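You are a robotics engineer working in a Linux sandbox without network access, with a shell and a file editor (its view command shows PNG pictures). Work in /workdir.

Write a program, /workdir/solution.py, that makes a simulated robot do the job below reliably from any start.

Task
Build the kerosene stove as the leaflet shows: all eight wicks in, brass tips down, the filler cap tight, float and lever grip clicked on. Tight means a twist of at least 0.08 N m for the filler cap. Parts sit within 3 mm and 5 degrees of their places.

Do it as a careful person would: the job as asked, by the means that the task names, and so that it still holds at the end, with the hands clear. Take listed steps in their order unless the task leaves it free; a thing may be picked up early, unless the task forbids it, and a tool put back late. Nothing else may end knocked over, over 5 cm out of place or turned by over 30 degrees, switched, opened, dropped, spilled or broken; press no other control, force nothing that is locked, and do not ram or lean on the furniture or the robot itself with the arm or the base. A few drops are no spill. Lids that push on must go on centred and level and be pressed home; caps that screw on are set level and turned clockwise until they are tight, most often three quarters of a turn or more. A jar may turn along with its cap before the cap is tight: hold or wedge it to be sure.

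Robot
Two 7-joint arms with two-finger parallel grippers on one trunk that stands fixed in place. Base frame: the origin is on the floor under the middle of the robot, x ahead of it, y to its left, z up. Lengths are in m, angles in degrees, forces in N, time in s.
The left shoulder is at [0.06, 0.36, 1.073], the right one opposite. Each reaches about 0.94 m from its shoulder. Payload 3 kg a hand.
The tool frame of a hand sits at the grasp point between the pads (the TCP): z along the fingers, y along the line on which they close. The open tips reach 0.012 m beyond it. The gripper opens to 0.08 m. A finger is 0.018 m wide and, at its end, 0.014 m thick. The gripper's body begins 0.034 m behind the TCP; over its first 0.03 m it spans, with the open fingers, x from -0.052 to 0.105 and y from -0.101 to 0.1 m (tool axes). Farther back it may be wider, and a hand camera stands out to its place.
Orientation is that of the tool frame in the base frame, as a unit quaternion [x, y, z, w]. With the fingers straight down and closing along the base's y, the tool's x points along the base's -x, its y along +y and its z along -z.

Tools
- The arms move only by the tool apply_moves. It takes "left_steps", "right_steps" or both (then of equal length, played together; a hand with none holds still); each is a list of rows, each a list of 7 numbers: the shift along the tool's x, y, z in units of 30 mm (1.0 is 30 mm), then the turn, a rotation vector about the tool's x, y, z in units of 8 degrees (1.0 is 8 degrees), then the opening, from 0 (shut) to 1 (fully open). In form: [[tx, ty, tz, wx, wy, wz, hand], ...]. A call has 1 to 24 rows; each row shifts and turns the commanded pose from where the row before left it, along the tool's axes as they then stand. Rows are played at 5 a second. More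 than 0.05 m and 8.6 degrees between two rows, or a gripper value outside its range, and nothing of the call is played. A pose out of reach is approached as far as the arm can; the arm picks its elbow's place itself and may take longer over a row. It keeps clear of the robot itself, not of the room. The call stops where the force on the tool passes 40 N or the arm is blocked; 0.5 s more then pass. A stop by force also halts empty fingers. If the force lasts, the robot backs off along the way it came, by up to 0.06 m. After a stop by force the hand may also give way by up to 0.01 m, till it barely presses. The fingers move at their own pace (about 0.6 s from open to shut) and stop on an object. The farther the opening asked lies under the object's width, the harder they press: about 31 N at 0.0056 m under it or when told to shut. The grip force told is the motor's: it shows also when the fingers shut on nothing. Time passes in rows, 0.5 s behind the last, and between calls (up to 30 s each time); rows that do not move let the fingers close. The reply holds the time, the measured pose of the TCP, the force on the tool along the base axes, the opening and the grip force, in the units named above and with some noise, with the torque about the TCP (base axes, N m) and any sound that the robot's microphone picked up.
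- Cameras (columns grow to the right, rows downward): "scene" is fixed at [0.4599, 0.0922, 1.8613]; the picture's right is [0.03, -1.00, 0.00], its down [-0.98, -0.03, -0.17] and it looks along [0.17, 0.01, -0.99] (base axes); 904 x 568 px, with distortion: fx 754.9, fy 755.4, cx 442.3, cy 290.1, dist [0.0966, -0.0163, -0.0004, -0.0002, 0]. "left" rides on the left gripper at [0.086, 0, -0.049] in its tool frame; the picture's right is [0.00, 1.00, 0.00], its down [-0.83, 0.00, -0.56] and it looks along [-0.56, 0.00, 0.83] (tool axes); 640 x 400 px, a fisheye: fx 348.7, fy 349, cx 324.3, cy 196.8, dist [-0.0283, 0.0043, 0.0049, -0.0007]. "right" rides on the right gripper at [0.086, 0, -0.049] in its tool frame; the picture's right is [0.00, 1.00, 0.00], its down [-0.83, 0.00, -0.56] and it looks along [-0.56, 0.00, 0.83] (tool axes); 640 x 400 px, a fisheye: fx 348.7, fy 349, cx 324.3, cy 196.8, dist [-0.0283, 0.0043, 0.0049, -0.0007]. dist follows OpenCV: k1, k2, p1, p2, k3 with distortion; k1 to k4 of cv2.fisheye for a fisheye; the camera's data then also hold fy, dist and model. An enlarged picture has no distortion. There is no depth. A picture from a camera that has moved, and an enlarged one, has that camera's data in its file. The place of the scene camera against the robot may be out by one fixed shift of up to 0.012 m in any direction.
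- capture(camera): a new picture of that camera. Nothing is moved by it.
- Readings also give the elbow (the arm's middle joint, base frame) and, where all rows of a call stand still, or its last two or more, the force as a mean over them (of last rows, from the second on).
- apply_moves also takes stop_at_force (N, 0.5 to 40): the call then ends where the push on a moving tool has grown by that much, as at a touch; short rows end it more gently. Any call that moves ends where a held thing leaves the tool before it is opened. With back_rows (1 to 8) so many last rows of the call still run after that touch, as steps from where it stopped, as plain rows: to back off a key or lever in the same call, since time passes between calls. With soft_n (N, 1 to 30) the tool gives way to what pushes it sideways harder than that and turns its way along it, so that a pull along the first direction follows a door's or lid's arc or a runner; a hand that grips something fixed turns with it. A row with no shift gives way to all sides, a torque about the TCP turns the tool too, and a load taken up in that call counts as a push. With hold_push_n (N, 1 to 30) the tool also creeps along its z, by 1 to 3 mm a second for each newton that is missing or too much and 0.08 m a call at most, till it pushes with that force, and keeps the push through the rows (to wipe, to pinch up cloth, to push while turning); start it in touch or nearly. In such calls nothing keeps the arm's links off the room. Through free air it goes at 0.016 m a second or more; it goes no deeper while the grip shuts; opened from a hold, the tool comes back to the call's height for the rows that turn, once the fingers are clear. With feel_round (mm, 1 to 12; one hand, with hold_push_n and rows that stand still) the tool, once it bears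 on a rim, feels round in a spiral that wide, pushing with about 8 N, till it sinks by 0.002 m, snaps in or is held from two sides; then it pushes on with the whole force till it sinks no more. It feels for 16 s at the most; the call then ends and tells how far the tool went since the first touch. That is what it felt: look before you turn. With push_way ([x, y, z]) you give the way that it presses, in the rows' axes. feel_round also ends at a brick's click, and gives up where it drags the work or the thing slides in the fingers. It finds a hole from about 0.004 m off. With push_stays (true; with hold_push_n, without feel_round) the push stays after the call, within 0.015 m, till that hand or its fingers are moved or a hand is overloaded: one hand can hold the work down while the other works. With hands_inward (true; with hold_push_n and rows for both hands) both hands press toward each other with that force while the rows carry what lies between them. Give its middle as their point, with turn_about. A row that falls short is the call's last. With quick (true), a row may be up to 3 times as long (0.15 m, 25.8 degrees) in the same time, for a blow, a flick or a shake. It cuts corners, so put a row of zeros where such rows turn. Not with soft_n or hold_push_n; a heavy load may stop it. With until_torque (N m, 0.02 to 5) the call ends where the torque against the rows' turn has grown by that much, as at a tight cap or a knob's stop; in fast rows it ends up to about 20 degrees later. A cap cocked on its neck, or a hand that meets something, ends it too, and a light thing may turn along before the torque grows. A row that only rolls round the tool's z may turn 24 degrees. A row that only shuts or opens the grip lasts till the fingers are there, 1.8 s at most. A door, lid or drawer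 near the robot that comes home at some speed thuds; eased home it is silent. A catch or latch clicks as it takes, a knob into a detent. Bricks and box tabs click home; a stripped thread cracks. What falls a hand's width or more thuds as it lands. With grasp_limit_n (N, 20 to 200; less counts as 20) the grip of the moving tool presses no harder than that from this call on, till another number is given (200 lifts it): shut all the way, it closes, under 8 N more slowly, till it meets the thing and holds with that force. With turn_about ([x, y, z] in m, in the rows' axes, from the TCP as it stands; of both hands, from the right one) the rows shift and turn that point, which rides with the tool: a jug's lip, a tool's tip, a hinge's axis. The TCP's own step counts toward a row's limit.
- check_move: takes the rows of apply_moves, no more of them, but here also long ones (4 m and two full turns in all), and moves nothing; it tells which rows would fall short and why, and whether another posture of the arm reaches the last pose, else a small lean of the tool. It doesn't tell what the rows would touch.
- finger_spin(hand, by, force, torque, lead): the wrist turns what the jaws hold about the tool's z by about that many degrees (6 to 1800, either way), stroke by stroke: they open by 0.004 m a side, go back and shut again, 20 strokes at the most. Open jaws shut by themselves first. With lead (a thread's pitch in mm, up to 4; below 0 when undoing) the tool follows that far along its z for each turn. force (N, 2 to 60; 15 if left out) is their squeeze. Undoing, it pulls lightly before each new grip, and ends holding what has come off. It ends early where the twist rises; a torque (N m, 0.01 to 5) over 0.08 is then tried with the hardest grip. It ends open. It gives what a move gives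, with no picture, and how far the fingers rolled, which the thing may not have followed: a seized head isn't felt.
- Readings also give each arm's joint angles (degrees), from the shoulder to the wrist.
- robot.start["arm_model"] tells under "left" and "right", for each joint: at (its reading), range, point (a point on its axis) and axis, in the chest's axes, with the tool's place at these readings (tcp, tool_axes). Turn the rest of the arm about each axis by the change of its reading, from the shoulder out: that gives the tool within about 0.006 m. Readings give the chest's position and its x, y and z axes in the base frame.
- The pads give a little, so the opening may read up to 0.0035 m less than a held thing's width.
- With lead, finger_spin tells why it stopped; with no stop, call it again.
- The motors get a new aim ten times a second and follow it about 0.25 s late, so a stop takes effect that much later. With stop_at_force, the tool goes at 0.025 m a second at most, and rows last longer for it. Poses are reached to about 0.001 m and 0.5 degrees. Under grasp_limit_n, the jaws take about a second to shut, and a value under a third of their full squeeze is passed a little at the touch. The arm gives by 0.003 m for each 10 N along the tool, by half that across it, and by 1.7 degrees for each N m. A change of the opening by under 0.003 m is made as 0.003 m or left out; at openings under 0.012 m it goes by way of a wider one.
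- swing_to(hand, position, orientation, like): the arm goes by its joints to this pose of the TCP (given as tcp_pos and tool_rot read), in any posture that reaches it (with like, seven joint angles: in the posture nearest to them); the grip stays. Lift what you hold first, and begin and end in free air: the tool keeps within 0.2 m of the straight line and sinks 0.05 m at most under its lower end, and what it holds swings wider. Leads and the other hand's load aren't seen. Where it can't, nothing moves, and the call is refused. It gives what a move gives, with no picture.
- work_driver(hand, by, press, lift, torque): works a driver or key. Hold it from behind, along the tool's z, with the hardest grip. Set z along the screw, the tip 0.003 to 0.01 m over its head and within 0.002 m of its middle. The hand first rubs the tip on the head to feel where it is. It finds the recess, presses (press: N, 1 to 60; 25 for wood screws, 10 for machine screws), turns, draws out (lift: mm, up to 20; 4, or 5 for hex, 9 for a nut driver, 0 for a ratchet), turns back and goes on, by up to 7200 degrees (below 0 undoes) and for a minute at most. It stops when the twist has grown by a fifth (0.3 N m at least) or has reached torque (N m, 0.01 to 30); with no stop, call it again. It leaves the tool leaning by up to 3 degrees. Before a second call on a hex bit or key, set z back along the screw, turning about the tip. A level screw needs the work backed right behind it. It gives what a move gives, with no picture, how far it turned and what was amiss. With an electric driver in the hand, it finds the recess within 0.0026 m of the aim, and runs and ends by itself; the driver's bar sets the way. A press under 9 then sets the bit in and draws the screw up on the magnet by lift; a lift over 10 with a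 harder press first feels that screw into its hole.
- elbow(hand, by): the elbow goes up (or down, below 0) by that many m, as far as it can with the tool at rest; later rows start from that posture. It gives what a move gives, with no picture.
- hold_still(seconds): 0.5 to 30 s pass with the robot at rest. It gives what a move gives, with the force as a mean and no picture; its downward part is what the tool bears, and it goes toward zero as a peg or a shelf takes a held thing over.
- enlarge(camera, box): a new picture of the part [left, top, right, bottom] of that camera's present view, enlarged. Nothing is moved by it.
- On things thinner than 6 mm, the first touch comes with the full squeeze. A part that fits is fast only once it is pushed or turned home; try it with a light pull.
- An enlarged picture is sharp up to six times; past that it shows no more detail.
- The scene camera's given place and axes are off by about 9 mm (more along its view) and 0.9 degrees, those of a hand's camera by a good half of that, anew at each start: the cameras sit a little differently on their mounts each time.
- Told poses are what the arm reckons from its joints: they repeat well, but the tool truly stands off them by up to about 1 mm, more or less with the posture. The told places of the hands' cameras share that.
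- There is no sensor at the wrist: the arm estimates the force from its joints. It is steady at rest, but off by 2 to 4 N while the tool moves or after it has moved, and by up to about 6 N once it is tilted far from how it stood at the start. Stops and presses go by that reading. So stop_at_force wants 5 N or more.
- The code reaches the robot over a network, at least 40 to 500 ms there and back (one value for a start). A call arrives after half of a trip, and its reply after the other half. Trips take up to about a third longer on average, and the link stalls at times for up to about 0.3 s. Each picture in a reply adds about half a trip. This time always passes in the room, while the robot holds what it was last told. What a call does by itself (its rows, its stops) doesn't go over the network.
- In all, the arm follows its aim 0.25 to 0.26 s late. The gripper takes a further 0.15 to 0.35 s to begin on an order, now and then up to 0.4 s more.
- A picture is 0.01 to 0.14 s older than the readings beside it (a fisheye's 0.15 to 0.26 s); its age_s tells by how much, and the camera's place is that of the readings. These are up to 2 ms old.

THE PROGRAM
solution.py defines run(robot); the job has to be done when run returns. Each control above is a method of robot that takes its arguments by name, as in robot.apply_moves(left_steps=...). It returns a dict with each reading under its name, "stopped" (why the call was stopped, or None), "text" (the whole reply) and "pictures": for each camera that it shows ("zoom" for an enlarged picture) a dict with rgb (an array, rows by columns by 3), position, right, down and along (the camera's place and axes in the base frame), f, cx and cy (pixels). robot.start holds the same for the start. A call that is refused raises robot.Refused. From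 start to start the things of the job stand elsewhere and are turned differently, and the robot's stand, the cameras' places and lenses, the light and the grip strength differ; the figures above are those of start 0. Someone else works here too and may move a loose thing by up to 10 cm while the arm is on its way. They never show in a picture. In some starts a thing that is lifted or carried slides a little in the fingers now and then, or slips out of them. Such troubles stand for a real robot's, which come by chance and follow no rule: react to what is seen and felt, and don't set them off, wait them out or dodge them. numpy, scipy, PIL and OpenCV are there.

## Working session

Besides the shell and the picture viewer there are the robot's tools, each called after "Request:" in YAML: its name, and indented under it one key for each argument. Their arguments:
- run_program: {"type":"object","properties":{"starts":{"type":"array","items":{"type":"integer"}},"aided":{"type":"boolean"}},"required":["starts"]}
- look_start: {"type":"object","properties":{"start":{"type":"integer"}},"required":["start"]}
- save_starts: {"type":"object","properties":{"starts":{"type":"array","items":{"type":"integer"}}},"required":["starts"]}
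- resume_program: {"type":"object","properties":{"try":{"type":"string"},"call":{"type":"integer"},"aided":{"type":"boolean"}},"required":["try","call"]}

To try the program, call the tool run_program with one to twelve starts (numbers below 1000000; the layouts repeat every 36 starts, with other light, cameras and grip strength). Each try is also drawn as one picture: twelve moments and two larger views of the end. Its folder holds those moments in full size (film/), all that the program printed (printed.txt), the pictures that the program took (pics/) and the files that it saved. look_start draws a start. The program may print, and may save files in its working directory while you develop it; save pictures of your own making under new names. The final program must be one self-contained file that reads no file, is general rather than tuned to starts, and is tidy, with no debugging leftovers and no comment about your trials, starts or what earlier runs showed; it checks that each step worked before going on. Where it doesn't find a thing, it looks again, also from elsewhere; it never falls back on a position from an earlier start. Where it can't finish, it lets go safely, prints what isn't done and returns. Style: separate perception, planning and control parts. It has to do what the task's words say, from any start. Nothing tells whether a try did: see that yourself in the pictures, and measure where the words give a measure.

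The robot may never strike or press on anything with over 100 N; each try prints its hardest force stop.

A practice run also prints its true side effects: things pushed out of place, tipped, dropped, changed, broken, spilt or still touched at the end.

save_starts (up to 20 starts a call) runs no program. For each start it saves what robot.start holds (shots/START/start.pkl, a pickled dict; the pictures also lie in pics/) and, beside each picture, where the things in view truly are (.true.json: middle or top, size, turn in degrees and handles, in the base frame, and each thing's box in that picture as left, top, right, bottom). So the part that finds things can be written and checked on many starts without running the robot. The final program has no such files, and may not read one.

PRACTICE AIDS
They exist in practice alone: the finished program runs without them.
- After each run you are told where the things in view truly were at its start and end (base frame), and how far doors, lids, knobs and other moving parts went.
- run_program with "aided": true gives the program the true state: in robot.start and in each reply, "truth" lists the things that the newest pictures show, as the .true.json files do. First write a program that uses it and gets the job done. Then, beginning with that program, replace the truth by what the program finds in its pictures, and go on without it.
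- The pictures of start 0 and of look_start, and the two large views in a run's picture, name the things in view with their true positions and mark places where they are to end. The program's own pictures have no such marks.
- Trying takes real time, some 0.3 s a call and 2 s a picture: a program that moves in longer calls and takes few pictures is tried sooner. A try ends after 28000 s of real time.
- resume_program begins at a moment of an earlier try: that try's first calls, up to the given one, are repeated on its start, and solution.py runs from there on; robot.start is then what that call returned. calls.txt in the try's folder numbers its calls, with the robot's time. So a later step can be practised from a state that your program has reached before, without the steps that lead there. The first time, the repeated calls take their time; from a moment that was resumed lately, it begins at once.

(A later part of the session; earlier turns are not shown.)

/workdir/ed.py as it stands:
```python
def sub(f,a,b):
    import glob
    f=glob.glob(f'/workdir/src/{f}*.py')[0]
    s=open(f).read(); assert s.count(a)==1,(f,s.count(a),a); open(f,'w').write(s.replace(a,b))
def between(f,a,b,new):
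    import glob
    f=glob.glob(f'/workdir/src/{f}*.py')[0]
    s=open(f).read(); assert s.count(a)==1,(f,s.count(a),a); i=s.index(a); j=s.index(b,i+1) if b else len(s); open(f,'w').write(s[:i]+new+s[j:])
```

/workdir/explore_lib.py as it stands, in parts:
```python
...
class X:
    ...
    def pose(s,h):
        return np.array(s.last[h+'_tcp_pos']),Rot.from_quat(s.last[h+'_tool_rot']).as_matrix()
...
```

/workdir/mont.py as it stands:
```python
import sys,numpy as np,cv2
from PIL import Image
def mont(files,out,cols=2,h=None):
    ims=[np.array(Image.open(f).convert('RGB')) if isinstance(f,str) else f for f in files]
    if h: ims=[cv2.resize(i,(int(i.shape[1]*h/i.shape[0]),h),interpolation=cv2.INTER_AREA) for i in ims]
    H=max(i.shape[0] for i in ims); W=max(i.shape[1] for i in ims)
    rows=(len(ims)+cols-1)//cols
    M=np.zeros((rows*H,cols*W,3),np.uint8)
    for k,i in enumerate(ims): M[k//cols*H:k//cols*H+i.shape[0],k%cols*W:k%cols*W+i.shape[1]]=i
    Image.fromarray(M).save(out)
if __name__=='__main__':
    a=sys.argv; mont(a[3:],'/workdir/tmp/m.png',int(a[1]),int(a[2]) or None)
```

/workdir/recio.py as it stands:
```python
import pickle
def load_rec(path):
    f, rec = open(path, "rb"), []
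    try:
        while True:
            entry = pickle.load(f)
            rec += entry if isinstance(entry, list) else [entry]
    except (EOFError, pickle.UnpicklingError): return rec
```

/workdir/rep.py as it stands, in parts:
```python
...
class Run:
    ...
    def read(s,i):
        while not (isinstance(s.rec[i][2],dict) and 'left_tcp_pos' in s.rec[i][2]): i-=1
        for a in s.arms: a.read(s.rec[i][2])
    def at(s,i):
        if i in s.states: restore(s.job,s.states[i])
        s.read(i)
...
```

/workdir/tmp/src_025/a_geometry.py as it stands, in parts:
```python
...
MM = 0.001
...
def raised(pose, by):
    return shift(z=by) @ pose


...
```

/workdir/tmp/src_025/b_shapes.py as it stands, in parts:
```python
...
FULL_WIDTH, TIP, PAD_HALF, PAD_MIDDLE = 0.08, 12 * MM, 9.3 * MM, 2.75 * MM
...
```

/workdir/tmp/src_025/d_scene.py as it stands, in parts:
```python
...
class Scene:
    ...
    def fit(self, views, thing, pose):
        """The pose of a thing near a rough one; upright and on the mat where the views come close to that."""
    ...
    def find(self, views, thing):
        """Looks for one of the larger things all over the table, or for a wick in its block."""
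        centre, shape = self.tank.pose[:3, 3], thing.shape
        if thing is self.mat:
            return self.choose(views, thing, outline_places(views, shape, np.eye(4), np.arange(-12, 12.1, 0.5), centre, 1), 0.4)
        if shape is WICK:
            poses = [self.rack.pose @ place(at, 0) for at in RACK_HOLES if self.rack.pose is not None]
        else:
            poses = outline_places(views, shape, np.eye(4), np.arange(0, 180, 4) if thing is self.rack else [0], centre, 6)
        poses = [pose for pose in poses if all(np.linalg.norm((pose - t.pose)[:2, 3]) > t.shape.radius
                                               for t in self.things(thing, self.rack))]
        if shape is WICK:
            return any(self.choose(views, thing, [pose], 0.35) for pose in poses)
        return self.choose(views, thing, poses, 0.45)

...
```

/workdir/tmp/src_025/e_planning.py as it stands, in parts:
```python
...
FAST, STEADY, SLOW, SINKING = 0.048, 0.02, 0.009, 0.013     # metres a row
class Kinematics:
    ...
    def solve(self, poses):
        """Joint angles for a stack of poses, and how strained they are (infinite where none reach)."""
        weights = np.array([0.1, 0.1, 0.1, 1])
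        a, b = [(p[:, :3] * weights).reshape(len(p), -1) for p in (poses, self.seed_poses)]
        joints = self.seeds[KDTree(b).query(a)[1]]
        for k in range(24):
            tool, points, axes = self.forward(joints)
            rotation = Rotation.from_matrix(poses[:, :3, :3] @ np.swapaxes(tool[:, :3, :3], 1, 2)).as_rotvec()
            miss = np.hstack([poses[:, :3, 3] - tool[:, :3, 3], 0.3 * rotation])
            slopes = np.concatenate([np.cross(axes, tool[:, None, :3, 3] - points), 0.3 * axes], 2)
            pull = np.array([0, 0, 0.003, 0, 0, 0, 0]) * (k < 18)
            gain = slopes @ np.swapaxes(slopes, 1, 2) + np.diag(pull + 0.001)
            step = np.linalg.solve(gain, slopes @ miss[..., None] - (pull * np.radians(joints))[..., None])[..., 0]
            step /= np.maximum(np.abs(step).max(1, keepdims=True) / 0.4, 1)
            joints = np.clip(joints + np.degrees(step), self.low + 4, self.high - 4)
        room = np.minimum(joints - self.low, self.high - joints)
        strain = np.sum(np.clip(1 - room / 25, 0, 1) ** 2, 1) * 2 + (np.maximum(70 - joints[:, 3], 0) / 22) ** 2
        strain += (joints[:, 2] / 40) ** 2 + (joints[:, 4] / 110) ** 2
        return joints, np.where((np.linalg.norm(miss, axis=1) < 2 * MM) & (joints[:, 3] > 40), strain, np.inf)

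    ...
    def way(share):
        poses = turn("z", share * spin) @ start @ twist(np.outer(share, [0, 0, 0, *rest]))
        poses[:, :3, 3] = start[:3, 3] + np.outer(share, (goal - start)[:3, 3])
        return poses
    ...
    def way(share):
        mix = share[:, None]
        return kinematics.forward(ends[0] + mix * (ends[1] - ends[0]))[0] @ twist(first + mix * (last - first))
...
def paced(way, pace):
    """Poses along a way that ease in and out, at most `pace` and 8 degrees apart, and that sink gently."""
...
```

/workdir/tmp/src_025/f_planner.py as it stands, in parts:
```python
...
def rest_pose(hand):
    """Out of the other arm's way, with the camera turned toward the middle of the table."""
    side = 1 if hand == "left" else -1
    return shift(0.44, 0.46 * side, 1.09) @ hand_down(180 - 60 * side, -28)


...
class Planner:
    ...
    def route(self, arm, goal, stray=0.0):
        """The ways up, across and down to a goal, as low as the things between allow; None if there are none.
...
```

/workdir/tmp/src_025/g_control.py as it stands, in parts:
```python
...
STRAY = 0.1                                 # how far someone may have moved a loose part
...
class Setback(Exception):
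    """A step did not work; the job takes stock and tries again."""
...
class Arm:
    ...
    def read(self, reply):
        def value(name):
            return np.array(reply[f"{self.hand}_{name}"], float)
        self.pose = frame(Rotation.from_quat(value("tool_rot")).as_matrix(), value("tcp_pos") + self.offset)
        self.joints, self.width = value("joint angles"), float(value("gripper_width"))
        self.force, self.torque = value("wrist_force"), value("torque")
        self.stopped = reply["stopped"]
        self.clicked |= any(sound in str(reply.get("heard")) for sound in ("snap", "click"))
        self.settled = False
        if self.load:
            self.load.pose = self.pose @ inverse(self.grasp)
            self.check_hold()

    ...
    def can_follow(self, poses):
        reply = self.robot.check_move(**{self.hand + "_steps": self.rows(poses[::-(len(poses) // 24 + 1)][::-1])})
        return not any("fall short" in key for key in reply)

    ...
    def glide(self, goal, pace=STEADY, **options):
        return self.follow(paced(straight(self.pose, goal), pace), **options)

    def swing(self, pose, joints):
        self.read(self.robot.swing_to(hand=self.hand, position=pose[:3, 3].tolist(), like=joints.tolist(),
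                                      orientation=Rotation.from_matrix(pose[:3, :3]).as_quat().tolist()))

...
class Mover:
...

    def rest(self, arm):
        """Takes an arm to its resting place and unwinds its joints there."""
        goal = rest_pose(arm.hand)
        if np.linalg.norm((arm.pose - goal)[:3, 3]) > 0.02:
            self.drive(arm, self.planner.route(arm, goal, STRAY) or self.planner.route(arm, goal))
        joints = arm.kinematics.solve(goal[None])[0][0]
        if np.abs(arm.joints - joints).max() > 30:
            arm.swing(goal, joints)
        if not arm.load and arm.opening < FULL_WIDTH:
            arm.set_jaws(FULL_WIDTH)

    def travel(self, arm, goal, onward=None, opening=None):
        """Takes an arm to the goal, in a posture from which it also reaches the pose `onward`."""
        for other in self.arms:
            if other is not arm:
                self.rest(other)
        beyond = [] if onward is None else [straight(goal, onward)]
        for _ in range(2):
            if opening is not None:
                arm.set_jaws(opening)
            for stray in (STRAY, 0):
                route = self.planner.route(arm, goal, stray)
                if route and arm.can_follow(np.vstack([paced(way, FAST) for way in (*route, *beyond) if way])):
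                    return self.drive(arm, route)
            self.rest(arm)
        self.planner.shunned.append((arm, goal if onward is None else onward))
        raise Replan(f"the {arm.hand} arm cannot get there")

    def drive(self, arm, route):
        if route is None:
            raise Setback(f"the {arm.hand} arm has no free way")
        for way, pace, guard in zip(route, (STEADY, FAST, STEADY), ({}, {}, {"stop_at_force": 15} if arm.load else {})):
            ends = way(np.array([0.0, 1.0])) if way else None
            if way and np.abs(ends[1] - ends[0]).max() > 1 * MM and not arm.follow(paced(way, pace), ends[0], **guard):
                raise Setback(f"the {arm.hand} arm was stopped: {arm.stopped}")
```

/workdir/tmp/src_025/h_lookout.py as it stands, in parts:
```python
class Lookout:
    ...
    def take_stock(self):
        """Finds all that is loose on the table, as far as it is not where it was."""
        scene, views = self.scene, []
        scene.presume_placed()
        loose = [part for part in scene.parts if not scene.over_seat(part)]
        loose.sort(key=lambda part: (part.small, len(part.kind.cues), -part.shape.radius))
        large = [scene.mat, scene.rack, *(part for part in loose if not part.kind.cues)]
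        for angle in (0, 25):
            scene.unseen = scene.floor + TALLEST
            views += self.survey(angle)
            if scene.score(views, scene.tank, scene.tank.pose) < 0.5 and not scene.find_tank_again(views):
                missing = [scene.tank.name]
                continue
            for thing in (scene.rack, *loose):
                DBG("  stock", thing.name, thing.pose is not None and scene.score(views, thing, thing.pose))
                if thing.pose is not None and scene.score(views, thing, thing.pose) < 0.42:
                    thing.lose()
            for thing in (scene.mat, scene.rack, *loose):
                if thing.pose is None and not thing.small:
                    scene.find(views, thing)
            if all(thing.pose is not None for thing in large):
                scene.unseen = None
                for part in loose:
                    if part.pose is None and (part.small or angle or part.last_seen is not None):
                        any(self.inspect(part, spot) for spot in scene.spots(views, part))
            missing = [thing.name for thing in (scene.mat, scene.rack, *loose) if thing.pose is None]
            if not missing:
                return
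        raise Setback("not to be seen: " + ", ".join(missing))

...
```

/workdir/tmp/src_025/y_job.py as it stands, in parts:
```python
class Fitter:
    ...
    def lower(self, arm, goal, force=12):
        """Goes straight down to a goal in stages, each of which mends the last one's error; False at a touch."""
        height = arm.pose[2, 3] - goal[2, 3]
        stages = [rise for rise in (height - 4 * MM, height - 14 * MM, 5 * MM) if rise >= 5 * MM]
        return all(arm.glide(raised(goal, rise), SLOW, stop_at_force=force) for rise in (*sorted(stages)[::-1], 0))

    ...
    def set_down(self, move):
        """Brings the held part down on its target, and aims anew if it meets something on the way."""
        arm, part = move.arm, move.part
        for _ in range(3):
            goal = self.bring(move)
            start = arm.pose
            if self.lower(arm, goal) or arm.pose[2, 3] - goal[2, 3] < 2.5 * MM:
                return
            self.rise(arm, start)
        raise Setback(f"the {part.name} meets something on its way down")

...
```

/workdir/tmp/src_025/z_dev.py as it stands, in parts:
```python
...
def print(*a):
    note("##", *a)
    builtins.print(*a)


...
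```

```bash
cd /workdir && sed -n 60,110p src/b_shapes.py; grep -n '' runs/025_start147/log.txt | sed -n 100,175p | cut -c1-260
```

```text
              for half, back, front in ((22, -48, -34), (25, -62, -48), (28, -77, -62), (32, -125, -77))])
WRIST = Shape([Block((-52, -22), (-21, 21), (-90, -43)), Block((71, 101), (-17, 17), (-65, -37), pitch=-34),
               Block((30, 70), (-15, 15), (-95, -55)), tube(0, 46, -280, -125)])
PADS = Shape([Wire(np.multiply(start, (1, side, 1)), np.multiply(end, (1, side, 1))) for side in (-1, 1) for start, end in (
    ((8.7, 40.8, 9.7), (8.7, 52.5, 9.7)), ((8.7, 49.5, -4.6), (8.7, 49.5, 8.4)), ((8.7, 54.45, -3.6), (8.7, 54.45, 7.4)),
    ((8.7, 41, -5.4), (8.7, 47.5, -5.4)), ((-8.7, 40.8, -5.6), (-8.7, 47.5, -5.6)), ((-8, 48.4, -5.6), (7, 48.4, -5.6)),
    ((-8.7, 40.15, -5.1), (-8.7, 40.15, 0.4)))], tint=(1, 0.3, 0.3))
FULL_WIDTH, TIP, PAD_HALF, PAD_MIDDLE = 0.08, 12 * MM, 9.3 * MM, 2.75 * MM


@dataclass
class Kind:
    """A kind of part. Lengths are in mm, heights from the part's foot."""
    step: int               # its number in the leaflet
    name: str
    shape: Shape
    seats: list             # its places, in the tank's frame
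    lows: tuple             # how far down the fingertips come, the best first
    width: float            # its thickness between the pads
    play: tuple             # how much wider the jaws open to come round it, and to let it go
    drops: tuple            # the heights over its seat from which it may be let go, the best first
    wall: float = 0         # how far from its axis it is held
    sides: int = 0          # how many ways round it fits; 0 for any
    cues: tuple = ()        # the mixes of brightness, redness and yellowness that show a small part or a wick's tip
    colour: tuple = ()      # a small part's own redness and yellowness
    fixing: str = ""        # what is done to it on its seat
    carrier: str = ""       # the part that it sits on, if not the tank


RED, DARK, YELLOW, BRASS, WHITE = (0, 1, -0.3), (-1, 0, 0), (0, 0, 1), (0.2, -1.8, 1), (1, 0, -0.7)
KINDS = [
    Kind(2, "lever grip", GRIP, [place(LEVER_PIN, 58.1)], (5, 11), 23, (14, 10), (1.8, 5),
         cues=(RED,), colour=(0.9, 0.55), fixing="click"),
    Kind(2, "float", FLOAT, [place(FLOAT_SOCKET, 54.8)], (14.5,), 20.4, (14, 10), (2.6,),
         cues=(RED, DARK), colour=(0.07, 0.09), fixing="click"),
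    Kind(2, "filler cap", CAP, [place(NECK, 53.6)], (3.2, 6), 30, (12, 6), (4.3,),
         cues=(BRASS, YELLOW), colour=(0.28, 0.88), fixing="screw"),
    Kind(3, "wick", WICK, [place(at, 8.4) for at in WICK_TUBES], (76,), 7, (13, 10), (30, 40, 50),
         cues=(YELLOW,)),
    Kind(4, "inner sleeve", INNER, [place((0, 0), 72.4)], (71,), 65, (15, 10), (1.5,)),
    Kind(5, "outer sleeve", OUTER, [place((0, 0), 65.4)], (78,), 2.2, (12, 4), (2, 4, 6, 9, 13), wall=51.4),
    Kind(6, "heat jacket", JACKET, [place((0, 0), 58.4)], (72,), 2.2, (12, 5), (20, 23, 26), wall=64.1),
    Kind(7, "flame plate", PLATE, [place((0, 0), 156.4)], (10.5,), 14, (14, 10), (1.5,), carrier="inner sleeve"),
    Kind(8, "pot stand", STAND, [place((0, 0), 52.4)], (119,), 46.1, (14, 10), (2,), wall=69.75, sides=3)]
100:  107 apply l  n20 t214.7 [0.6082, 0.0117, 0.8505] yaw60 tilt-2 q[10, 37, 24, 104, -18, 43, -77] F[1.0, 1.4, 0.0] Tz0.13 w0.08   
101:  109 enlar l {'box': [261, 174, 390, 303]}    
102:  110 apply l  n13 t220.4 [0.4407, 0.4587, 1.0913] yaw120 tilt-28 q[-32, -30, 5, 147, 34, 65, -102] F[2.2, 1.5, 0.8] Tz-0.09 w0.08   
103:  112 apply r  n18 t225.0 [0.5918, -0.0308, 0.8777] yaw-75 tilt-2 q[8, 30, 24, 110, -15, 42, -64] F[-0.1, 1.2, 0.5] Tz-0.06 w0.08   
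104:  114 enlar r {'box': [257, 96, 383, 223]}    
105:VIEWS float [102, 109, 114]
106:FOUND float [0.76, 0.76, 0.35, 0.33, 0.35, 0.35] [96, 96, 13, 7, 14, 43] [590.34, -19.76, 761.99] [true1: err [-0.7, 0.2, -0.0] tilt 96 vs 95.9]
107:MOVE lever grip lever grip left 4.3 175/-27>120/-27 final=True
108:  115 apply r  n12 t241.0 [0.4404, -0.4602, 1.0903] yaw-120 tilt-28 q[-27, -29, 1, 148, 32, 64, -102] F[-1.3, 1.0, 1.4] Tz-0.23 w0.08   cpu11.3
109:  116 apply l  n1 t242.9 [0.4404, 0.4585, 1.091] yaw120 tilt-28 q[-32, -30, 5, 147, 34, 65, -102] F[0.5, 2.5, 0.5] Tz0.07 w0.0368   
110:  118 apply l  n22 t248.5 [0.5271, 0.1765, 0.8316] yaw175 tilt-27 q[52, 27, -19, 125, 139, -8, -109] F[1.4, 0.0, 1.6] Tz0.28 w0.0368   
111:  119 apply l  n4 t250.0 [0.527, 0.1763, 0.8078] yaw175 tilt-27 q[55, 31, -23, 125, 140, -4, -108] F[3.6, 0.1, 2.4] Tz0.24 w0.0368   
112:  121 enlar l {'box': [245, 131, 405, 291]}    
113:CONFIRM lever grip 0.87 () moved [0.4, 0.4, 0.0] by 0.0 yaw 0.0 [true1: err [0.0, 0.5, 0.1] tilt 0 vs 0.0]
114:  122 apply l {'stop_at_force': 12} n1 t252.7 [0.5268, 0.1771, 0.8037] yaw175 tilt-27 q[56, 31, -23, 125, 141, -4, -108] F[3.2, 0.8, 2.0] Tz0.3 w0.0368   
115:  123 apply l {'stop_at_force': 12} n3 t254.0 [0.5272, 0.1775, 0.7938] yaw175 tilt-27 q[57, 33, -25, 124, 141, -3, -108] F[1.7, 0.8, 1.2] Tz0.36 w0.0368   
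116:  124 apply l {'stop_at_force': 12} n4 t255.6 [0.5279, 0.1771, 0.7754] yaw175 tilt-27 q[57, 36, -25, 123, 145, 0, -110] F[2.0, 1.4, 1.8] Tz0.26 w0.0368   
117:  125 apply l {'stop_at_force': 12} n3 t256.9 [0.5259, 0.1781, 0.7703] yaw175 tilt-27 q[58, 37, -26, 123, 145, 0, -110] F[2.7, 0.7, 0.6] Tz0.38 w0.0368   
118:  126 apply l  n1 t258.2 [0.5258, 0.1781, 0.7704] yaw175 tilt-27 q[58, 37, -26, 123, 145, 0, -110] F[2.8, 0.6, 0.4] Tz0.38 w0.0219   
119:  127 apply l  n5 t260.0 [0.5262, 0.1781, 0.8165] yaw175 tilt-27 q[54, 29, -22, 125, 140, -5, -109] F[3.8, 0.9, 0.8] Tz0.13 w0.0219   
120:  129 apply l  n7 t262.4 [0.5273, 0.1774, 0.9245] yaw175 tilt-27 q[24, 15, 8, 123, 142, -22, -120] F[0.9, 1.5, -0.4] Tz0.01 w0.0219   
121:  130 apply l  n9 t264.4 [0.6576, 0.1247, 0.9228] yaw148 tilt-27 q[5, 39, 22, 85, 164, -32, -181] F[1.1, 0.7, 1.4] Tz0.07 w0.0221   
122:  131 apply l {'stop_at_force': 15} n7 t267.8 [0.6575, 0.1255, 0.8537] yaw148 tilt-27 q[1, 45, 30, 88, 146, -27, -165] F[2.9, -0.5, 1.2] Tz0.21 w0.0216   
123:  133 enlar l {'box': [140, 151, 418, 400]}    
124:TANK tank 0.68 () moved [0.5, -1.2, 0.0] by 0.0 yaw -0.3 
125:  134 enlar l {'box': [237, 240, 408, 400]}    
126:  136 enlar r {'box': [233, 150, 363, 280]}    
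127:  137 enlar r {'box': [357, 234, 380, 258]}    
128:  LIKELIEST [0.71, 0.73, 0.83]
129:HELD lever grip 0.83 (2,) moved [1.9, -1.0, -0.4] by 1.2 yaw 0.1 [true1: err [0.2, 0.1, 0.2] tilt 2 vs 1.0]
130:  138 apply l {'stop_at_force': 12} n19 t275.3 [0.692, 0.1111, 0.8538] yaw142 tilt-28 q[4, 53, 25, 72, 163, -33, -191] F[0.9, -1.0, 0.7] Tz0.14 w0.0216   
131:  139 apply l {'stop_at_force': 12} n15 t276.4 [0.6934, 0.1105, 0.8547] yaw140 tilt-28 q[4, 53, 25, 72, 163, -32, -192] F[1.3, -0.4, 1.3] Tz0.06 w0.0216   
132:  140 apply l {'stop_at_force': 12} n14 t277.5 [0.696, 0.11, 0.8554] yaw140 tilt-28 q[4, 54, 26, 70, 162, -33, -193] F[1.2, -1.0, 1.2] Tz0.08 w0.0216   
133:  141 apply l {'stop_at_force': 12} n14 t278.6 [0.6976, 0.1087, 0.8566] yaw139 tilt-28 q[4, 54, 26, 70, 162, -33, -193] F[1.3, -1.7, 0.8] Tz0.07 w0.0216   
134:  143 apply l  n2 t281.0 [0.6979, 0.1091, 0.8541] yaw139 tilt-28 q[4, 54, 26, 70, 162, -33, -193] F[1.5, -1.8, 1.5] Tz0.21 w0.0216   
135:  144 apply l  n2 t282.1 [0.6978, 0.1086, 0.8522] yaw139 tilt-29 q[2, 55, 30, 71, 156, -33, -189] F[0.4, -0.7, 0.4] Tz0.14 w0.0216   
136:  145 apply l  n2 t283.2 [0.6978, 0.1091, 0.8496] yaw139 tilt-28 q[2, 55, 30, 70, 156, -33, -189] F[0.9, -0.3, 0.7] Tz0.15 w0.0216   
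137:  146 apply l  n2 t284.3 [0.6977, 0.1091, 0.8471] yaw139 tilt-28 q[2, 56, 30, 70, 156, -33, -189] F[0.9, -0.6, 1.1] Tz0.21 w0.0216   
138:  147 apply l  n2 t285.5 [0.698, 0.1082, 0.8441] yaw139 tilt-28 q[0, 57, 34, 71, 150, -33, -185] F[1.6, 0.0, 0.9] Tz0.17 w0.0216   
139:  148 apply l  n2 t286.6 [0.6978, 0.1084, 0.8418] yaw139 tilt-28 q[0, 57, 34, 71, 150, -33, -185] F[1.4, -0.8, 1.2] Tz0.29 w0.0216   
140:  149 apply l  n2 t287.7 [0.698, 0.1087, 0.8392] yaw139 tilt-28 q[0, 57, 34, 71, 150, -33, -185] F[1.2, -0.7, 0.5] Tz0.34 w0.0216   
141:  150 apply l  n2 t288.8 [0.6975, 0.1084, 0.8375] yaw139 tilt-28 q[-1, 58, 37, 71, 144, -34, -181] F[1.4, 0.4, 3.9] Tz0.14 w0.0216   
142:  151 apply l  n2 t289.9 [0.6977, 0.1092, 0.8362] yaw139 tilt-28 q[-1, 58, 37, 71, 144, -34, -181] F[1.2, 0.0, 2.8] Tz0.12 w0.0216   
143:  152 apply l  n2 t291.1 [0.6974, 0.109, 0.8348] yaw139 tilt-27 q[-1, 59, 37, 70, 144, -35, -181] F[2.1, -0.2, 5.5] Tz0.17 w0.0216   
144:  153 apply l  n2 t292.2 [0.6979, 0.1088, 0.8336] yaw139 tilt-27 q[-1, 59, 37, 70, 144, -35, -181] F[2.5, -0.4, 8.9] Tz0.21 w0.0216   
145:  154 apply l  n2 t293.3 [0.6991, 0.1076, 0.8323] yaw139 tilt-27 q[-1, 60, 38, 69, 143, -35, -182] F[4.6, -2.0, 13.7] Tz0.0 w0.0216   
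146:  155 apply l  n2 t294.4 [0.7009, 0.1068, 0.8314] yaw139 tilt-27 q[-1, 60, 38, 68, 143, -35, -182] F[1.3, 0.8, 14.9] Tz0.19 w0.0216   
147:  156 apply l  n2 t295.6 [0.7048, 0.1044, 0.8308] yaw139 tilt-28 q[0, 61, 38, 67, 143, -35, -182] F[1.2, 0.5, 18.0] Tz0.2 w0.0216   
148:  157 apply l  n2 t296.7 [0.6994, 0.1079, 0.8229] yaw139 tilt-27 q[-1, 61, 37, 69, 143, -34, -181] F[8.3, -6.4, 6.4] Tz0.23 w0.0216   
149:PRESSED -33.9 [7.0, -4.7, 5.6] False
150:  158 apply l  n1 t297.6 [0.6997, 0.1072, 0.8228] yaw139 tilt-28 q[2, 59, 30, 68, 154, -33, -189] F[4.7, -1.8, 1.0] Tz-0.07 w0.0216   
151:  159 apply l  n1 t298.7 [0.6996, 0.1069, 0.8229] yaw139 tilt-28 q[2, 59, 31, 68, 154, -33, -189] F[4.4, -2.2, 0.7] Tz0.09 w0.0327   
152:  160 apply l  n5 t300.1 [0.6989, 0.1083, 0.8366] yaw139 tilt-28 q[4, 57, 25, 68, 163, -33, -194] F[1.3, 0.8, 0.8] Tz-0.06 w0.0327   
153:  162 enlar l {'box': [124, 140, 449, 400]}    
154:TANK tank 0.61 () moved [-3.0, 1.8, 0.0] by 0.0 yaw 0.4 
155:  163 enlar l {'box': [318, 298, 447, 400]}    
156:  164 enlar r {'box': [234, 150, 365, 280]}    
157:  165 enlar r {'box': [286, 230, 320, 264]}    
158:  LIKELIEST [0.04, 0.15, 0.03, 0.08]
159:SEAT lever grip 0.15 (2,) moved [93.8, -36.1, 7.9] by 1.6 yaw 170.5 [true1: err [89.0, -33.1, 60.1] tilt 0 vs 0.9]
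160:## Taking stock: the lever grip is not on its seat
161:  166 apply l {'stop_at_force': 15} n18 t305.2 [0.699, 0.1083, 0.8412] yaw139 tilt-28 q[4, 56, 25, 68, 162, -33, -194] F[0.8, 1.3, 0.1] Tz-0.02 w0.0327   cpu1.2
162:  167 apply l {'stop_at_force': 15} n17 t306.3 [0.6978, 0.1082, 0.8442] yaw138 tilt-28 q[4, 55, 25, 69, 162, -33, -194] F[1.3, 0.9, 0.1] Tz0.03 w0.0327   
163:  168 check l  {'left hand would fall short': 'row 1, 2, 3, 4, 5, 6, 7, 8, 9, 10, 11, 12, 13, 14 (row 1: joint 5, 6 at its end (1 is at the shoulder); short by 0.012 m and 0.0 degrees; another posture of the arm reaches the last pose)'}   
164:  169 check l  {'left hand would fall short': 'row 1, 2, 3, 4, 5, 6, 7, 8, 9, 10, 11, 12, 13, 14 (row 1: joint 5, 6 at its end (1 is at the shoulder); short by 0.012 m and 0.0 degrees; another posture of the arm reaches the last pose)'}   
165:  170 apply l  n7 t308.1 [0.6978, 0.1093, 0.8529] yaw138 tilt-28 q[4, 54, 26, 70, 162, -33, -194] F[1.4, -0.1, -1.2] Tz0.14 w0.0327   
166:  171 apply l  n12 t310.6 [0.5349, 0.3254, 0.9435] yaw127 tilt-29 q[-68, 39, 78, 120, 148, -33, -208] F[2.0, 0.0, -0.3] Tz-0.05 w0.0327   
167:  172 swing l  n0 t314.8 [0.4397, 0.4602, 1.0903] yaw120 tilt-28 q[-26, -30, 0, 148, 32, 64, -101] F[3.2, -0.1, 1.5] Tz-0.03 w0.0327   
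168:  173 apply l  n1 t316.3 [0.4397, 0.4601, 1.0903] yaw120 tilt-28 q[-26, -30, 0, 148, 32, 64, -101] F[3.3, 0.1, 1.1] Tz-0.04 w0.08   
169:  175 apply l  n20 t321.2 [0.6532, 0.092, 1.1093] yaw-15 tilt22 q[0, 7, 26, 112, -11, 40, -163] F[1.2, 0.8, 1.3] Tz0.12 w0.08   
170:  177 enlar l {'box': [342, 0, 640, 271]}    
171:  178 enlar l {'box': [156, 0, 490, 329]}    
172:  179 enlar l {'box': [11, 59, 307, 355]}    
173:  181 apply l  n7 t326.0 [0.654, 0.33, 1.1095] yaw-0 tilt22 q[-11, -4, 14, 124, 0, 37, -177] F[1.7, -0.4, -1.2] Tz0.15 w0.08   
174:  183 enlar l {'box': [346, 14, 640, 314]}    
175:  184 enlar l {'box': [156, 0, 490, 329]}    
```

```bash
cd /workdir && cat > tmp/q.py <<'E'
from rep import *
import re,glob
R=Run('025_start147'); 
print(R.start['arm_model']['left']['range'])
for i in (130,138): print(R.rec[i][2]['text'][:200], '...', {k:v for k,v in R.rec[i][2].items() if k not in ('text','truth','pictures') and not k.startswith(('left_','right_'))})
for i in (118,125,129,130):
    R.at(i); a=R.arms[0]; print(i,a.joints,a.kinematics.solve(a.pose[None]))
rows=[]
for d in sorted(glob.glob('runs/02[0-5]_*')):
    try: L=open(d+'/log.txt').read()
    except: continue
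    q=[(int(m.group(1)),m.group(2),np.array(eval(m.group(3)))) for m in re.finditer(r'(?m)^\s+(\d+) apply (\w) .*? q(\[[^\]]*\])',L)]
    if not q: continue
    Q=np.array([x[2] for x in q])
    bad=[(i,h,x.tolist()) for i,h,x in q if x[5]<12 or abs(x[4])>110]
    print(d,len(q),'min q6',Q[:,5].min(),'max|q5|',np.abs(Q[:,4]).max(),len(bad),bad[:1])
E
python < tmp/q.py
```

```text
[[-164.0, 164.0], [-99.0, 99.0], [-164.0, 164.0], [6.0, 174.0], [-164.0, 164.0], [-33.0, 179.0], [-209.0, 119.0]]
t: 264.4
left_tcp_pos: [0.6576, 0.1247, 0.9228]
left_tool_rot: [0.265, 0.935, -0.063, 0.227]
left_wrist_force: [1.1, 0.7, 1.4]
left_torque: [-0.11, 0.28, 0.07]
left_gripper_width: 0.0221
left_gripper_ ... {'stopped': None, 't': 264.4, 'left hand out of reach, approached as far as the arm can': 'row 5 (row 5: joint 5, 6 at its end (1 is at the shoulder); short by 0.025 m and 4.0 degrees)', "left joints allow a turn about the tool's z of": [30.0, -290.0], 'chest position': [0.0001, 0.0001, 1.0729], 'chest axes': [[1.0, 0.0, 0.0], [0.0, 1.0, 0.0], [0.0, 0.0, 1.0]]}
t: 275.3
left_tcp_pos: [0.692, 0.1111, 0.8538]
left_tool_rot: [0.32, 0.917, -0.078, 0.226]
left_wrist_force: [0.9, -1.0, 0.7]
left_torque: [0.11, 0.27, 0.14]
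left_gripper_width: 0.0216
left_gripper_fo ... {'stopped': None, 't': 275.3, 'left hand out of reach, approached as far as the arm can': 'row 6 (row 6: joint 5, 6 at its end (1 is at the shoulder); short by 0.008 m and 1.0 degrees)', "left joints allow a turn about the tool's z of": [20.0, -310.0], 'chest position': [-0.0, 0.0001, 1.0729], 'chest axes': [[1.0, 0.0, 0.0], [0.0, 1.0, 0.0], [0.0, 0.0, 1.0]]}
118 [  51.5   26.7  -19.1  125.2  139.2   -7.8 -109.2] (array([[ 34.28,  21.73,  -0.71, 145.88,  46.67, -16.84, -19.18]]), array([0.43]))
125 [  57.9   37.   -25.8  123.4  145.3    0.4 -110.3] (array([[ 29.96,  32.56,  -0.03, 144.9 ,  26.77, -24.7 ,  -2.04]]), array([0.95]))
129 [  24.2   14.9    8.2  122.9  142.   -22.5 -120.4] (array([[ 15.04,   2.61,  -0.  , 147.87, -53.79,   5.46,  62.72]]), array([0.24]))
130 [   5.    38.7   22.4   84.7  164.   -32.5 -180.6] (array([[ 23.5 ,  20.47,   0.03, 124.63,  24.38,   8.62, -31.41]]), array([0.05]))
runs/020_start73 552 min q6 -12 max|q5| 66 26 [(266, 'r', [14, 62, 12, 70, 17, 2, -32])]
runs/020_start74 16 min q6 18 max|q5| 38 0 []
runs/020_start75 17 min q6 43 max|q5| 35 0 []
runs/020_start76 543 min q6 10 max|q5| 78 4 [(75, 'r', [26, 9, 1, 148, 2, 10, -5])]
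runs/020_start81 499 min q6 18 max|q5| 64 0 []
runs/020_start83 16 min q6 18 max|q5| 38 0 []
runs/020_start90 520 min q6 6 max|q5| 64 8 [(146, 'r', [55, 51, -2, 90, 21, 10, -24])]
runs/020_start98 556 min q6 12 max|q5| 90 0 []
runs/021_start108 520 min q6 -10 max|q5| 80 26 [(145, 'l', [31, 25, -3, 125, -32, 7, -122])]
runs/021_start110 528 min q6 -12 max|q5| 127 30 [(105, 'l', [94, 27, -59, 136, -113, 10, -21])]
runs/021_start111 82 min q6 49 max|q5| 52 0 []
runs/021_start113 538 min q6 16 max|q5| 53 0 []
runs/021_start114 607 min q6 12 max|q5| 109 0 []
runs/021_start115 502 min q6 10 max|q5| 32 4 [(197, 'r', [16, 18, -12, 152, 22, 11, 7])]
runs/021_start116 217 min q6 -6 max|q5| 55 8 [(261, 'r', [7, 45, 3, 98, 29, -3, -31])]
runs/021_start118 16 min q6 42 max|q5| 35 0 []
runs/021_start119 555 min q6 4 max|q5| 92 13 [(281, 'l', [50, 26, -14, 129, 2, 6, 16])]
runs/021_start120 16 min q6 18 max|q5| 46 0 []
runs/021_start121 720 min q6 21 max|q5| 80 0 []
runs/021_start122 16 min q6 43 max|q5| 36 0 []
runs/022_start115 92 min q6 18 max|q5| 31 0 []
runs/023_start115 491 min q6 -16 max|q5| 94 9 [(712, 'l', [40, 36, -6, 102, -43, -7, 43])]
runs/024_start147 16 min q6 43 max|q5| 34 0 []
runs/024_start152 16 min q6 45 max|q5| 33 0 []
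runs/024_start154 16 min q6 42 max|q5| 33 0 []
runs/024_start156 17 min q6 19 max|q5| 34 0 []
runs/024_start157 16 min q6 43 max|q5| 35 0 []
runs/024_start158 16 min q6 43 max|q5| 33 0 []
runs/024_start159 16 min q6 18 max|q5| 38 0 []
runs/024_start161 16 min q6 17 max|q5| 50 0 []
runs/024_start163 17 min q6 18 max|q5| 50 0 []
runs/024_start164 607 min q6 5 max|q5| 102 30 [(330, 'r', [-1, 55, 25, 82, -42, 9, 16])]
runs/024_start165 16 min q6 41 max|q5| 50 0 []
runs/024_start166 585 min q6 7 max|q5| 75 7 [(194, 'r', [27, 29, 9, 128, -26, 10, 56])]
runs/025_start147 488 min q6 -35 max|q5| 164 51 [(64, 'l', [-11, 8, 30, 151, 14, 11, -39])]
runs/025_start152 542 min q6 11 max|q5| 83 3 [(126, 'l', [32, 48, 10, 102, -15, 11, 2])]
runs/025_start154 568 min q6 14 max|q5| 53 0 []
runs/025_start156 550 min q6 7 max|q5| 72 16 [(218, 'r', [2, 68, 26, 65, -37, 9, 7])]
runs/025_start157 574 min q6 14 max|q5| 78 0 []
runs/025_start158 586 min q6 -13 max|q5| 93 15 [(223, 'r', [-2, 43, 18, 101, -39, -6, 17])]
runs/025_start159 652 min q6 15 max|q5| 64 0 []
runs/025_start161 547 min q6 -5 max|q5| 76 25 [(211, 'r', [10, 51, 14, 87, -2, 0, -14])]
runs/025_start163 594 min q6 14 max|q5| 94 0 []
runs/025_start165 566 min q6 14 max|q5| 86 0 []
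runs/025_start167 532 min q6 3 max|q5| 78 22 [(111, 'l', [30, 38, 10, 115, 5, 9, -24])]
runs/025_start168 628 min q6 0 max|q5| 76 19 [(156, 'r', [47, 33, -19, 124, -34, 5, -23])]
```

```bash
cd /workdir && cat > tmp/q.py <<'E'
import glob,pickle
from recio import load_rec
for d in sorted(glob.glob('runs/02[0135]_*')):
    try: rec=load_rec(d+'/rec.pkl')
    except Exception as e: print(d,e); continue
    out=[(i,r[0],[v[:120] for k,v in r[2].items() if 'reach' in k or 'short' in k]) for i,r in enumerate(rec) if isinstance(r[2],dict) and any('reach' in k or 'short' in k for k in r[2])]
    keys={k for r in rec if isinstance(r[2],dict) for k in r[2] if ' ' in k and not k.startswith(('left_','right_','chest'))}
    print(d,len(out),out[:3])
    globals().setdefault('K',set()).update(keys)
print(K)
E
python < tmp/q.py | cut -c1-420
```

```text
runs/020_start73 70 [(3, 'check_move', ['']), (9, 'check_move', ['']), (14, 'check_move', [''])]
runs/020_start74 [Errno 2] No such file or directory: 'runs/020_start74/rec.pkl'
runs/020_start75 [Errno 2] No such file or directory: 'runs/020_start75/rec.pkl'
runs/020_start76 66 [(3, 'check_move', ['']), (9, 'check_move', ['']), (14, 'check_move', [''])]
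runs/020_start81 57 [(4, 'check_move', ['']), (10, 'check_move', ['']), (15, 'check_move', [''])]
runs/020_start83 [Errno 2] No such file or directory: 'runs/020_start83/rec.pkl'
runs/020_start90 62 [(3, 'check_move', ['']), (9, 'check_move', ['']), (14, 'check_move', [''])]
runs/020_start98 75 [(3, 'check_move', ['']), (9, 'check_move', ['']), (14, 'check_move', [''])]
runs/021_start108 62 [(3, 'check_move', ['']), (9, 'check_move', ['']), (14, 'check_move', [''])]
runs/021_start110 66 [(4, 'check_move', ['']), (10, 'check_move', ['']), (15, 'check_move', [''])]
runs/021_start111 70 [(3, 'check_move', ['']), (9, 'check_move', ['']), (14, 'check_move', [''])]
runs/021_start113 67 [(4, 'check_move', ['']), (10, 'check_move', ['']), (15, 'check_move', [''])]
runs/021_start114 108 [(5, 'check_move', ['']), (11, 'check_move', ['']), (16, 'check_move', [''])]
runs/021_start115 62 [(3, 'check_move', ['']), (9, 'check_move', ['']), (14, 'check_move', [''])]
runs/021_start116 74 [(3, 'check_move', ['']), (9, 'check_move', ['']), (14, 'check_move', [''])]
runs/021_start118 [Errno 2] No such file or directory: 'runs/021_start118/rec.pkl'
runs/021_start119 71 [(3, 'check_move', ['']), (9, 'check_move', ['']), (14, 'check_move', [''])]
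runs/021_start120 [Errno 2] No such file or directory: 'runs/021_start120/rec.pkl'
runs/021_start121 120 [(3, 'check_move', ['']), (9, 'check_move', ['']), (14, 'check_move', [''])]
runs/021_start122 [Errno 2] No such file or directory: 'runs/021_start122/rec.pkl'
runs/023_start115 145 [(3, 'check_move', ['']), (9, 'check_move', ['']), (14, 'check_move', [''])]
runs/025_start147 101 [(3, 'check_move', ['']), (9, 'check_move', ['']), (14, 'check_move', [''])]
runs/025_start152 61 [(3, 'check_move', ['']), (9, 'check_move', ['']), (14, 'check_move', [''])]
runs/025_start154 67 [(3, 'check_move', ['']), (9, 'check_move', ['']), (14, 'check_move', [''])]
runs/025_start156 62 [(4, 'check_move', ['']), (10, 'check_move', ['']), (15, 'check_move', [''])]
runs/025_start157 71 [(3, 'check_move', ['']), (9, 'check_move', ['']), (14, 'check_move', [''])]
runs/025_start158 70 [(3, 'check_move', ['']), (9, 'check_move', ['']), (14, 'check_move', [''])]
runs/025_start159 84 [(3, 'check_move', ['']), (9, 'check_move', ['']), (14, 'check_move', [''])]
runs/025_start161 62 [(3, 'check_move', ['']), (9, 'check_move', ['']), (14, 'check_move', [''])]
runs/025_start163 79 [(4, 'check_move', ['']), (10, 'check_move', ['']), (15, 'check_move', [''])]
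runs/025_start165 68 [(3, 'check_move', ['']), (9, 'check_move', ['']), (14, 'check_move', [''])]
runs/025_start167 62 [(4, 'check_move', ['']), (10, 'check_move', ['']), (15, 'check_move', [''])]
runs/025_start168 78 [(3, 'check_move', ['']), (9, 'check_move', ['']), (14, 'check_move', [''])]
{'4.54 times; it has an f, cx and cy of its own', '1.59 times; it has an f, cx and cy of its own', '1.89 times; it has an f, cx and cy of its own', '3.13 times; it has an f, cx and cy of its own', '4.83 times; it has an f, cx and cy of its own', '4.41 times; it has an f, cx and cy of its own', '2.47 times; it has an f, cx and cy of its own', '1.67 times; it has an f, cx and cy of its own', 'left hand would fall short
```

```bash
cd /workdir && cat > tmp/q.py <<'E'
import glob,pickle
from recio import load_rec
K=set()
for d in sorted(glob.glob('runs/02[0135]_*')):
    try: rec=load_rec(d+'/rec.pkl')
    except Exception as e: continue
    out=[(i,r[0][:5],[v[:100] for k,v in r[2].items() if 'out of reach' in k or 'fall short' in k]) for i,r in enumerate(rec) if isinstance(r[2],dict) and any('out of reach' in k or 'fall short' in k for k in r[2])]
    K|={k for r in rec if isinstance(r[2],dict) for k in r[2] if ' ' in k and not k.startswith(('left_','right_','chest')) and 'times' not in k}
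    if out: print(d,len(out),out[:3])
for k in K: print(k[:150])
E
python < tmp/q.py | cut -c1-420
```

```text
runs/025_start147 12 [(130, 'apply', ['row 5 (row 5: joint 5, 6 at its end (1 is at the shoulder); short by 0.025 m and 4.0 degrees)']), (138, 'apply', ['row 6 (row 6: joint 5, 6 at its end (1 is at the shoulder); short by 0.008 m and 1.0 degrees)']), (139, 'apply', ['row 2 (row 2: joint 5, 6 at its end (1 is at the shoulder); short by 0.006 m and 1.0 degrees)'])]
runs/025_start163 2 [(973, 'check', ['row 3, 4 (row 3: the arm is stretched; short by 0.009 m and 2.0 degrees; another posture of the arm ']), (974, 'check', ['row 3, 4 (row 3: the arm is stretched; short by 0.009 m and 2.0 degrees; another posture of the arm '])]
stopped in row 7 (right hand)
stopped in row 8 (right hand)
every row is in reach
left joints allow a turn about the tool's z of
stopped in row 6 (right hand)
left hand out of reach, approached as far as the arm can
stopped in row 5 (left hand)
right joints allow a turn about the tool's z of
stopped in row 9 (right hand)
left hand would fall short
stopped in row 3 (right hand)
```

```bash
cd /workdir && cat ed.py && cat > tmp/e.py <<'E'
from ed import *
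sub('g','''        self.stopped = reply["stopped"]
''','''        self.fell_short = any("out of reach" in key for key in reply)
        self.stopped = reply["stopped"] or self.fell_short and "out of reach"
''')
between('g','    def rest(self, arm):','        if not arm.load and arm.opening < FULL_WIDTH:','''    def rest(self, arm):
        """Takes an arm to its resting place and unwinds its joints there."""
        goal = rest_pose(arm.hand)
        arrived = np.linalg.norm((arm.pose - goal)[:3, 3]) < 0.02 \\
            or self.drive(arm, self.planner.route(arm, goal, STRAY) or self.planner.route(arm, goal))
        if not arrived:
            arm.glide(raised(arm.pose, max(goal[2, 3] - arm.pose[2, 3], 0)))
        joints = arm.kinematics.solve(goal[None])[0][0]
        if not arrived or np.abs(arm.joints - joints).max() > 30:
            arm.swing(goal, joints)
''')
sub('g','''                if route and arm.can_follow(np.vstack([paced(way, FAST) for way in (*route, *beyond) if way])):
                    return self.drive(arm, route)
''','''                if route and arm.can_follow(np.vstack([paced(way, FAST) for way in (*route, *beyond) if way])):
                    if self.drive(arm, route):
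                        return
                    break
''')
sub('g','''    def drive(self, arm, route):
''','''    def drive(self, arm, route):
        """Follows a route; False if the joints run out on the way."""
''')
sub('g','''**guard):
                raise Setback(f"the {arm.hand} arm was stopped: {arm.stopped}")
''','''**guard):
                if arm.fell_short:
                    return False
                raise Setback(f"the {arm.hand} arm was stopped: {arm.stopped}")
        return True
''')
sub('y','''if self.lower(arm, goal) or arm.pose[2, 3] - goal[2, 3] < 2.5 * MM:''','''if self.lower(arm, goal) or np.linalg.norm((arm.pose - goal)[:3, 3]) < 3 * MM:''')
sub('e','''        strain += (joints[:, 2] / 40) ** 2 + (joints[:, 4] / 110) ** 2
''','''        strain += (joints[:, 2] / 40) ** 2 + (joints[:, 4] / 110) ** 2 + 0.6 * np.clip(1 - joints[:, 5] / 25, 0, 1)
''')
sub('d','''np.linalg.norm((pose - t.pose)[:2, 3]) > t.shape.radius
''','''np.linalg.norm((pose - t.pose)[:2, 3]) > max(t.shape.radius, 0.015)
''')
sub('h','''            for thing in (scene.mat, scene.rack, *loose):
                if thing.pose is None and not thing.small:
                    scene.find(views, thing)
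''','''            if scene.rack.pose is not None:
                scene.rack.pose = scene.fit(views, scene.rack, scene.rack.pose)
            for thing in (scene.mat, scene.rack, *loose):
                if thing.pose is None and not thing.small:
                    scene.find(views, thing)
''')
E
python < tmp/e.py; grep -v '^ ' runs/025_start158/log.txt | grep -n -B8 -A14 '##' | cut -c1-220 | head -70
```

```text
def sub(f,a,b):
    import glob
    f=glob.glob(f'/workdir/src/{f}*.py')[0]
    s=open(f).read(); assert s.count(a)==1,(f,s.count(a),a); open(f,'w').write(s.replace(a,b))
def between(f,a,b,new):
    import glob
    f=glob.glob(f'/workdir/src/{f}*.py')[0]
    s=open(f).read(); assert s.count(a)==1,(f,s.count(a),a); i=s.index(a); j=s.index(b,i+1) if b else len(s); open(f,'w').write(s[:i]+new+s[j:])
18-TANK tank 0.7 () moved [-0.1, 0.1, -0.0] by 0.0 yaw 0.1 
19-HELD lever grip 0.78 (2,) moved [-0.2, 0.2, 0.2] by 0.6 yaw -0.0 [true1: err [-0.6, 0.6, 0.2] tilt 0 vs 0.5]
20-PRESSED -2.6 [-7.4, 3.2, 18.2] True
21-TANK tank 0.71 () moved [0.2, 0.4, -0.0] by 0.0 yaw -0.0 
22-SEAT lever grip 0.8 (2,) moved [-0.4, -0.3, -0.2] by 1.1 yaw -109.9 [true1: err [-0.3, 0.7, -0.5] tilt 0 vs 0.9]
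23-DONE lever grip [-0.21, -0.15, -0.69] 0.92 True
24-MOVE float float left 4.7 46/9>140/10 final=False
25-CONFIRM float 0.77 () moved [-1.4, 2.1, -0.0] by 1.3 yaw -1.4 [true1: err [-0.4, 0.5, 0.3] tilt 96 vs 96.4]
26:## Planning anew: the float has shifted
27-MOVE float float left 4.5 45/9>140/10 final=False
28-CONFIRM float 0.76 () moved [0.2, -0.2, -0.0] by 0.1 yaw -0.1 [true1: err [-0.2, 0.3, 0.3] tilt 96 vs 96.4]
29-HELD float 0.78 (2,) moved [0.0, 0.0, -0.0] by 0.1 yaw -0.1 [true1: err [-0.3, 0.4, 0.2] tilt 94 vs 95.2]
30-VIEWS float [197, 203, 207]
31-FOUND float [0.75, 0.75, 0.24, 0.27, 0.23, 0.21] [96, 96, 119, 89, 94, 93] [545.31, -61.2, 762.36] [true1: err [0.3, -0.2, 0.4] tilt 96 vs 96.1]
32-MOVE float float right 8.1 -40/52>-150/-44 final=True
33-CONFIRM float 0.69 () moved [-0.5, 0.2, -0.0] by 0.1 yaw -0.1 [true1: err [-0.2, -0.0, 0.4] tilt 96 vs 96.1]
34-TANK tank 0.72 () moved [0.3, -0.4, 0.0] by 0.0 yaw -0.1 
35-HELD float 0.62 (2,) moved [0.0, 0.0, 0.2] by 0.3 yaw 0.0 [true1: err [-0.4, 0.4, -0.0] tilt 1 vs 0.6]
36-PRESSED -2.8 [-0.7, -1.2, 15.8] True
37-TANK tank 0.7 () moved [-0.3, 0.1, 0.0] by 0.0 yaw 0.1 
38-SEAT float 0.67 (2,) moved [-0.1, -0.3, -0.0] by 0.1 yaw -29.8 [true1: err [0.0, -0.0, -0.0] tilt 0 vs 0.8]
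39-DONE float [-0.02, -0.03, -0.32] 0.83 True
40-MOVE filler cap filler cap left 3.3 120/-0>-180/0 final=True
--
119-CONFIRM inner sleeve 0.87 () moved [0.5, -0.7, 0.0] by 0.0 yaw -0.0 [true1: err [-0.3, 0.5, -0.4] tilt 0 vs 0.0]
120-TANK tank 0.8 () moved [-0.0, -0.1, -0.0] by 0.0 yaw 0.0 
121-HELD inner sleeve 0.85 (2,) moved [0.6, -0.2, 0.7] by 0.1 yaw -0.0 [true1: err [0.1, -0.3, -0.1] tilt 0 vs 0.2]
122-TANK tank 0.79 () moved [-0.1, 0.2, -0.0] by 0.0 yaw -0.0 
123-SEAT inner sleeve 0.83 (2,) moved [0.0, -0.6, -0.5] by 0.3 yaw -70.1 [true1: err [-0.3, -0.2, 0.2] tilt 0 vs 0.0]
124-DONE inner sleeve [-0.4, -0.37, 0.21] 0.01 False
125-MOVE outer sleeve outer sleeve right 1.6 -20/-0>9/-0 final=True
126-CONFIRM outer sleeve 0.82 () moved [0.4, 0.2, 0.0] by 0.0 yaw -0.0 [true1: err [0.1, 0.8, 0.1] tilt 0 vs 0.0]
127:## Taking stock: the outer sleeve has turned in the fingers
128-FOUND outer sleeve [0.87, 0.13] [0, 0] [766.41, -202.18, 794.13] [true1: err [-0.6, -0.2, 0.1] tilt 0 vs 0.0]
129-MOVE outer sleeve outer sleeve right 1.8 -50/-0>-11/-0 final=True
130-CONFIRM outer sleeve 0.77 () moved [0.1, 0.2, 0.0] by 0.0 yaw 0.0 [true1: err [-0.5, 0.0, 0.1] tilt 0 vs 0.0]
131-TANK tank 0.82 () moved [0.2, 0.0, 0.0] by 0.0 yaw 0.1 
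132-HELD outer sleeve 0.86 (2,) moved [-0.2, -0.2, 0.6] by 0.3 yaw 0.1 [true1: err [0.3, 0.1, -0.1] tilt 1 vs 0.3]
133-TANK tank 0.8 () moved [-0.1, 0.1, -0.0] by 0.0 yaw -0.1 
134-HELD outer sleeve 0.88 (2,) moved [-0.0, 0.0, -0.0] by 0.1 yaw 0.1 [true1: err [0.1, 0.8, 0.9] tilt 0 vs 0.1]
135-TANK tank 0.83 () moved [0.2, 0.1, -0.0] by 0.0 yaw 0.1 
136-SEAT outer sleeve 0.8 (2,) moved [0.8, -0.3, -3.9] by 0.1 yaw -59.9 [true1: err [0.6, 0.0, 0.7] tilt 0 vs 0.1]
137-DONE outer sleeve [0.21, -0.45, 0.2] 0.08 False
138-MOVE heat jacket heat jacket right 1.8 -40/-0>-1/-0 final=True
139-CONFIRM heat jacket 0.84 () moved [0.9, -0.3, 0.0] by 0.0 yaw -0.0 [true1: err [0.4, 0.4, -0.4] tilt 0 vs 0.0]
140-TANK tank 0.87 () moved [-0.2, -0.2, -0.0] by 0.0 yaw -0.7 
141-HELD heat jacket 0.88 (2,) moved [0.5, -0.5, -0.6] by 0.7 yaw -0.3 [true1: err [-0.4, 0.6, -0.3] tilt 1 vs 0.4]
--
151-DONE flame plate [0.44, -0.48, 0.18] 0.07 False
152-MOVE pot stand pot stand left 0.6 109/-0>28/-0 final=True
153-CONFIRM pot stand 0.83 () moved [0.3, 0.2, 0.0] by 0.0 yaw 0.0 [true1: err [0.2, 0.6, -0.5] tilt 0 vs 0.0]
154-TANK tank 0.74 () moved [0.4, 0.2, 0.0] by 0.0 yaw 0.2 
155-HELD pot stand 0.8 (2,) moved [0.1, -0.2, 0.4] by 0.3 yaw -0.1 [true1: err [0.5, 0.0, -0.3] tilt 0 vs 0.4]
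156-TANK tank 0.76 () moved [-0.0, -0.1, 0.0] by 0.0 yaw -0.1 
157-SEAT pot stand 0.82 (2,) moved [-0.3, -0.1, -3.7] by 0.5 yaw 0.1 [true1: err [0.1, 0.5, -0.4] tilt 0 vs 0.1]
158-DONE pot stand [0.29, 0.15, -0.3] 0.07 False
159:## The stove is built.
```

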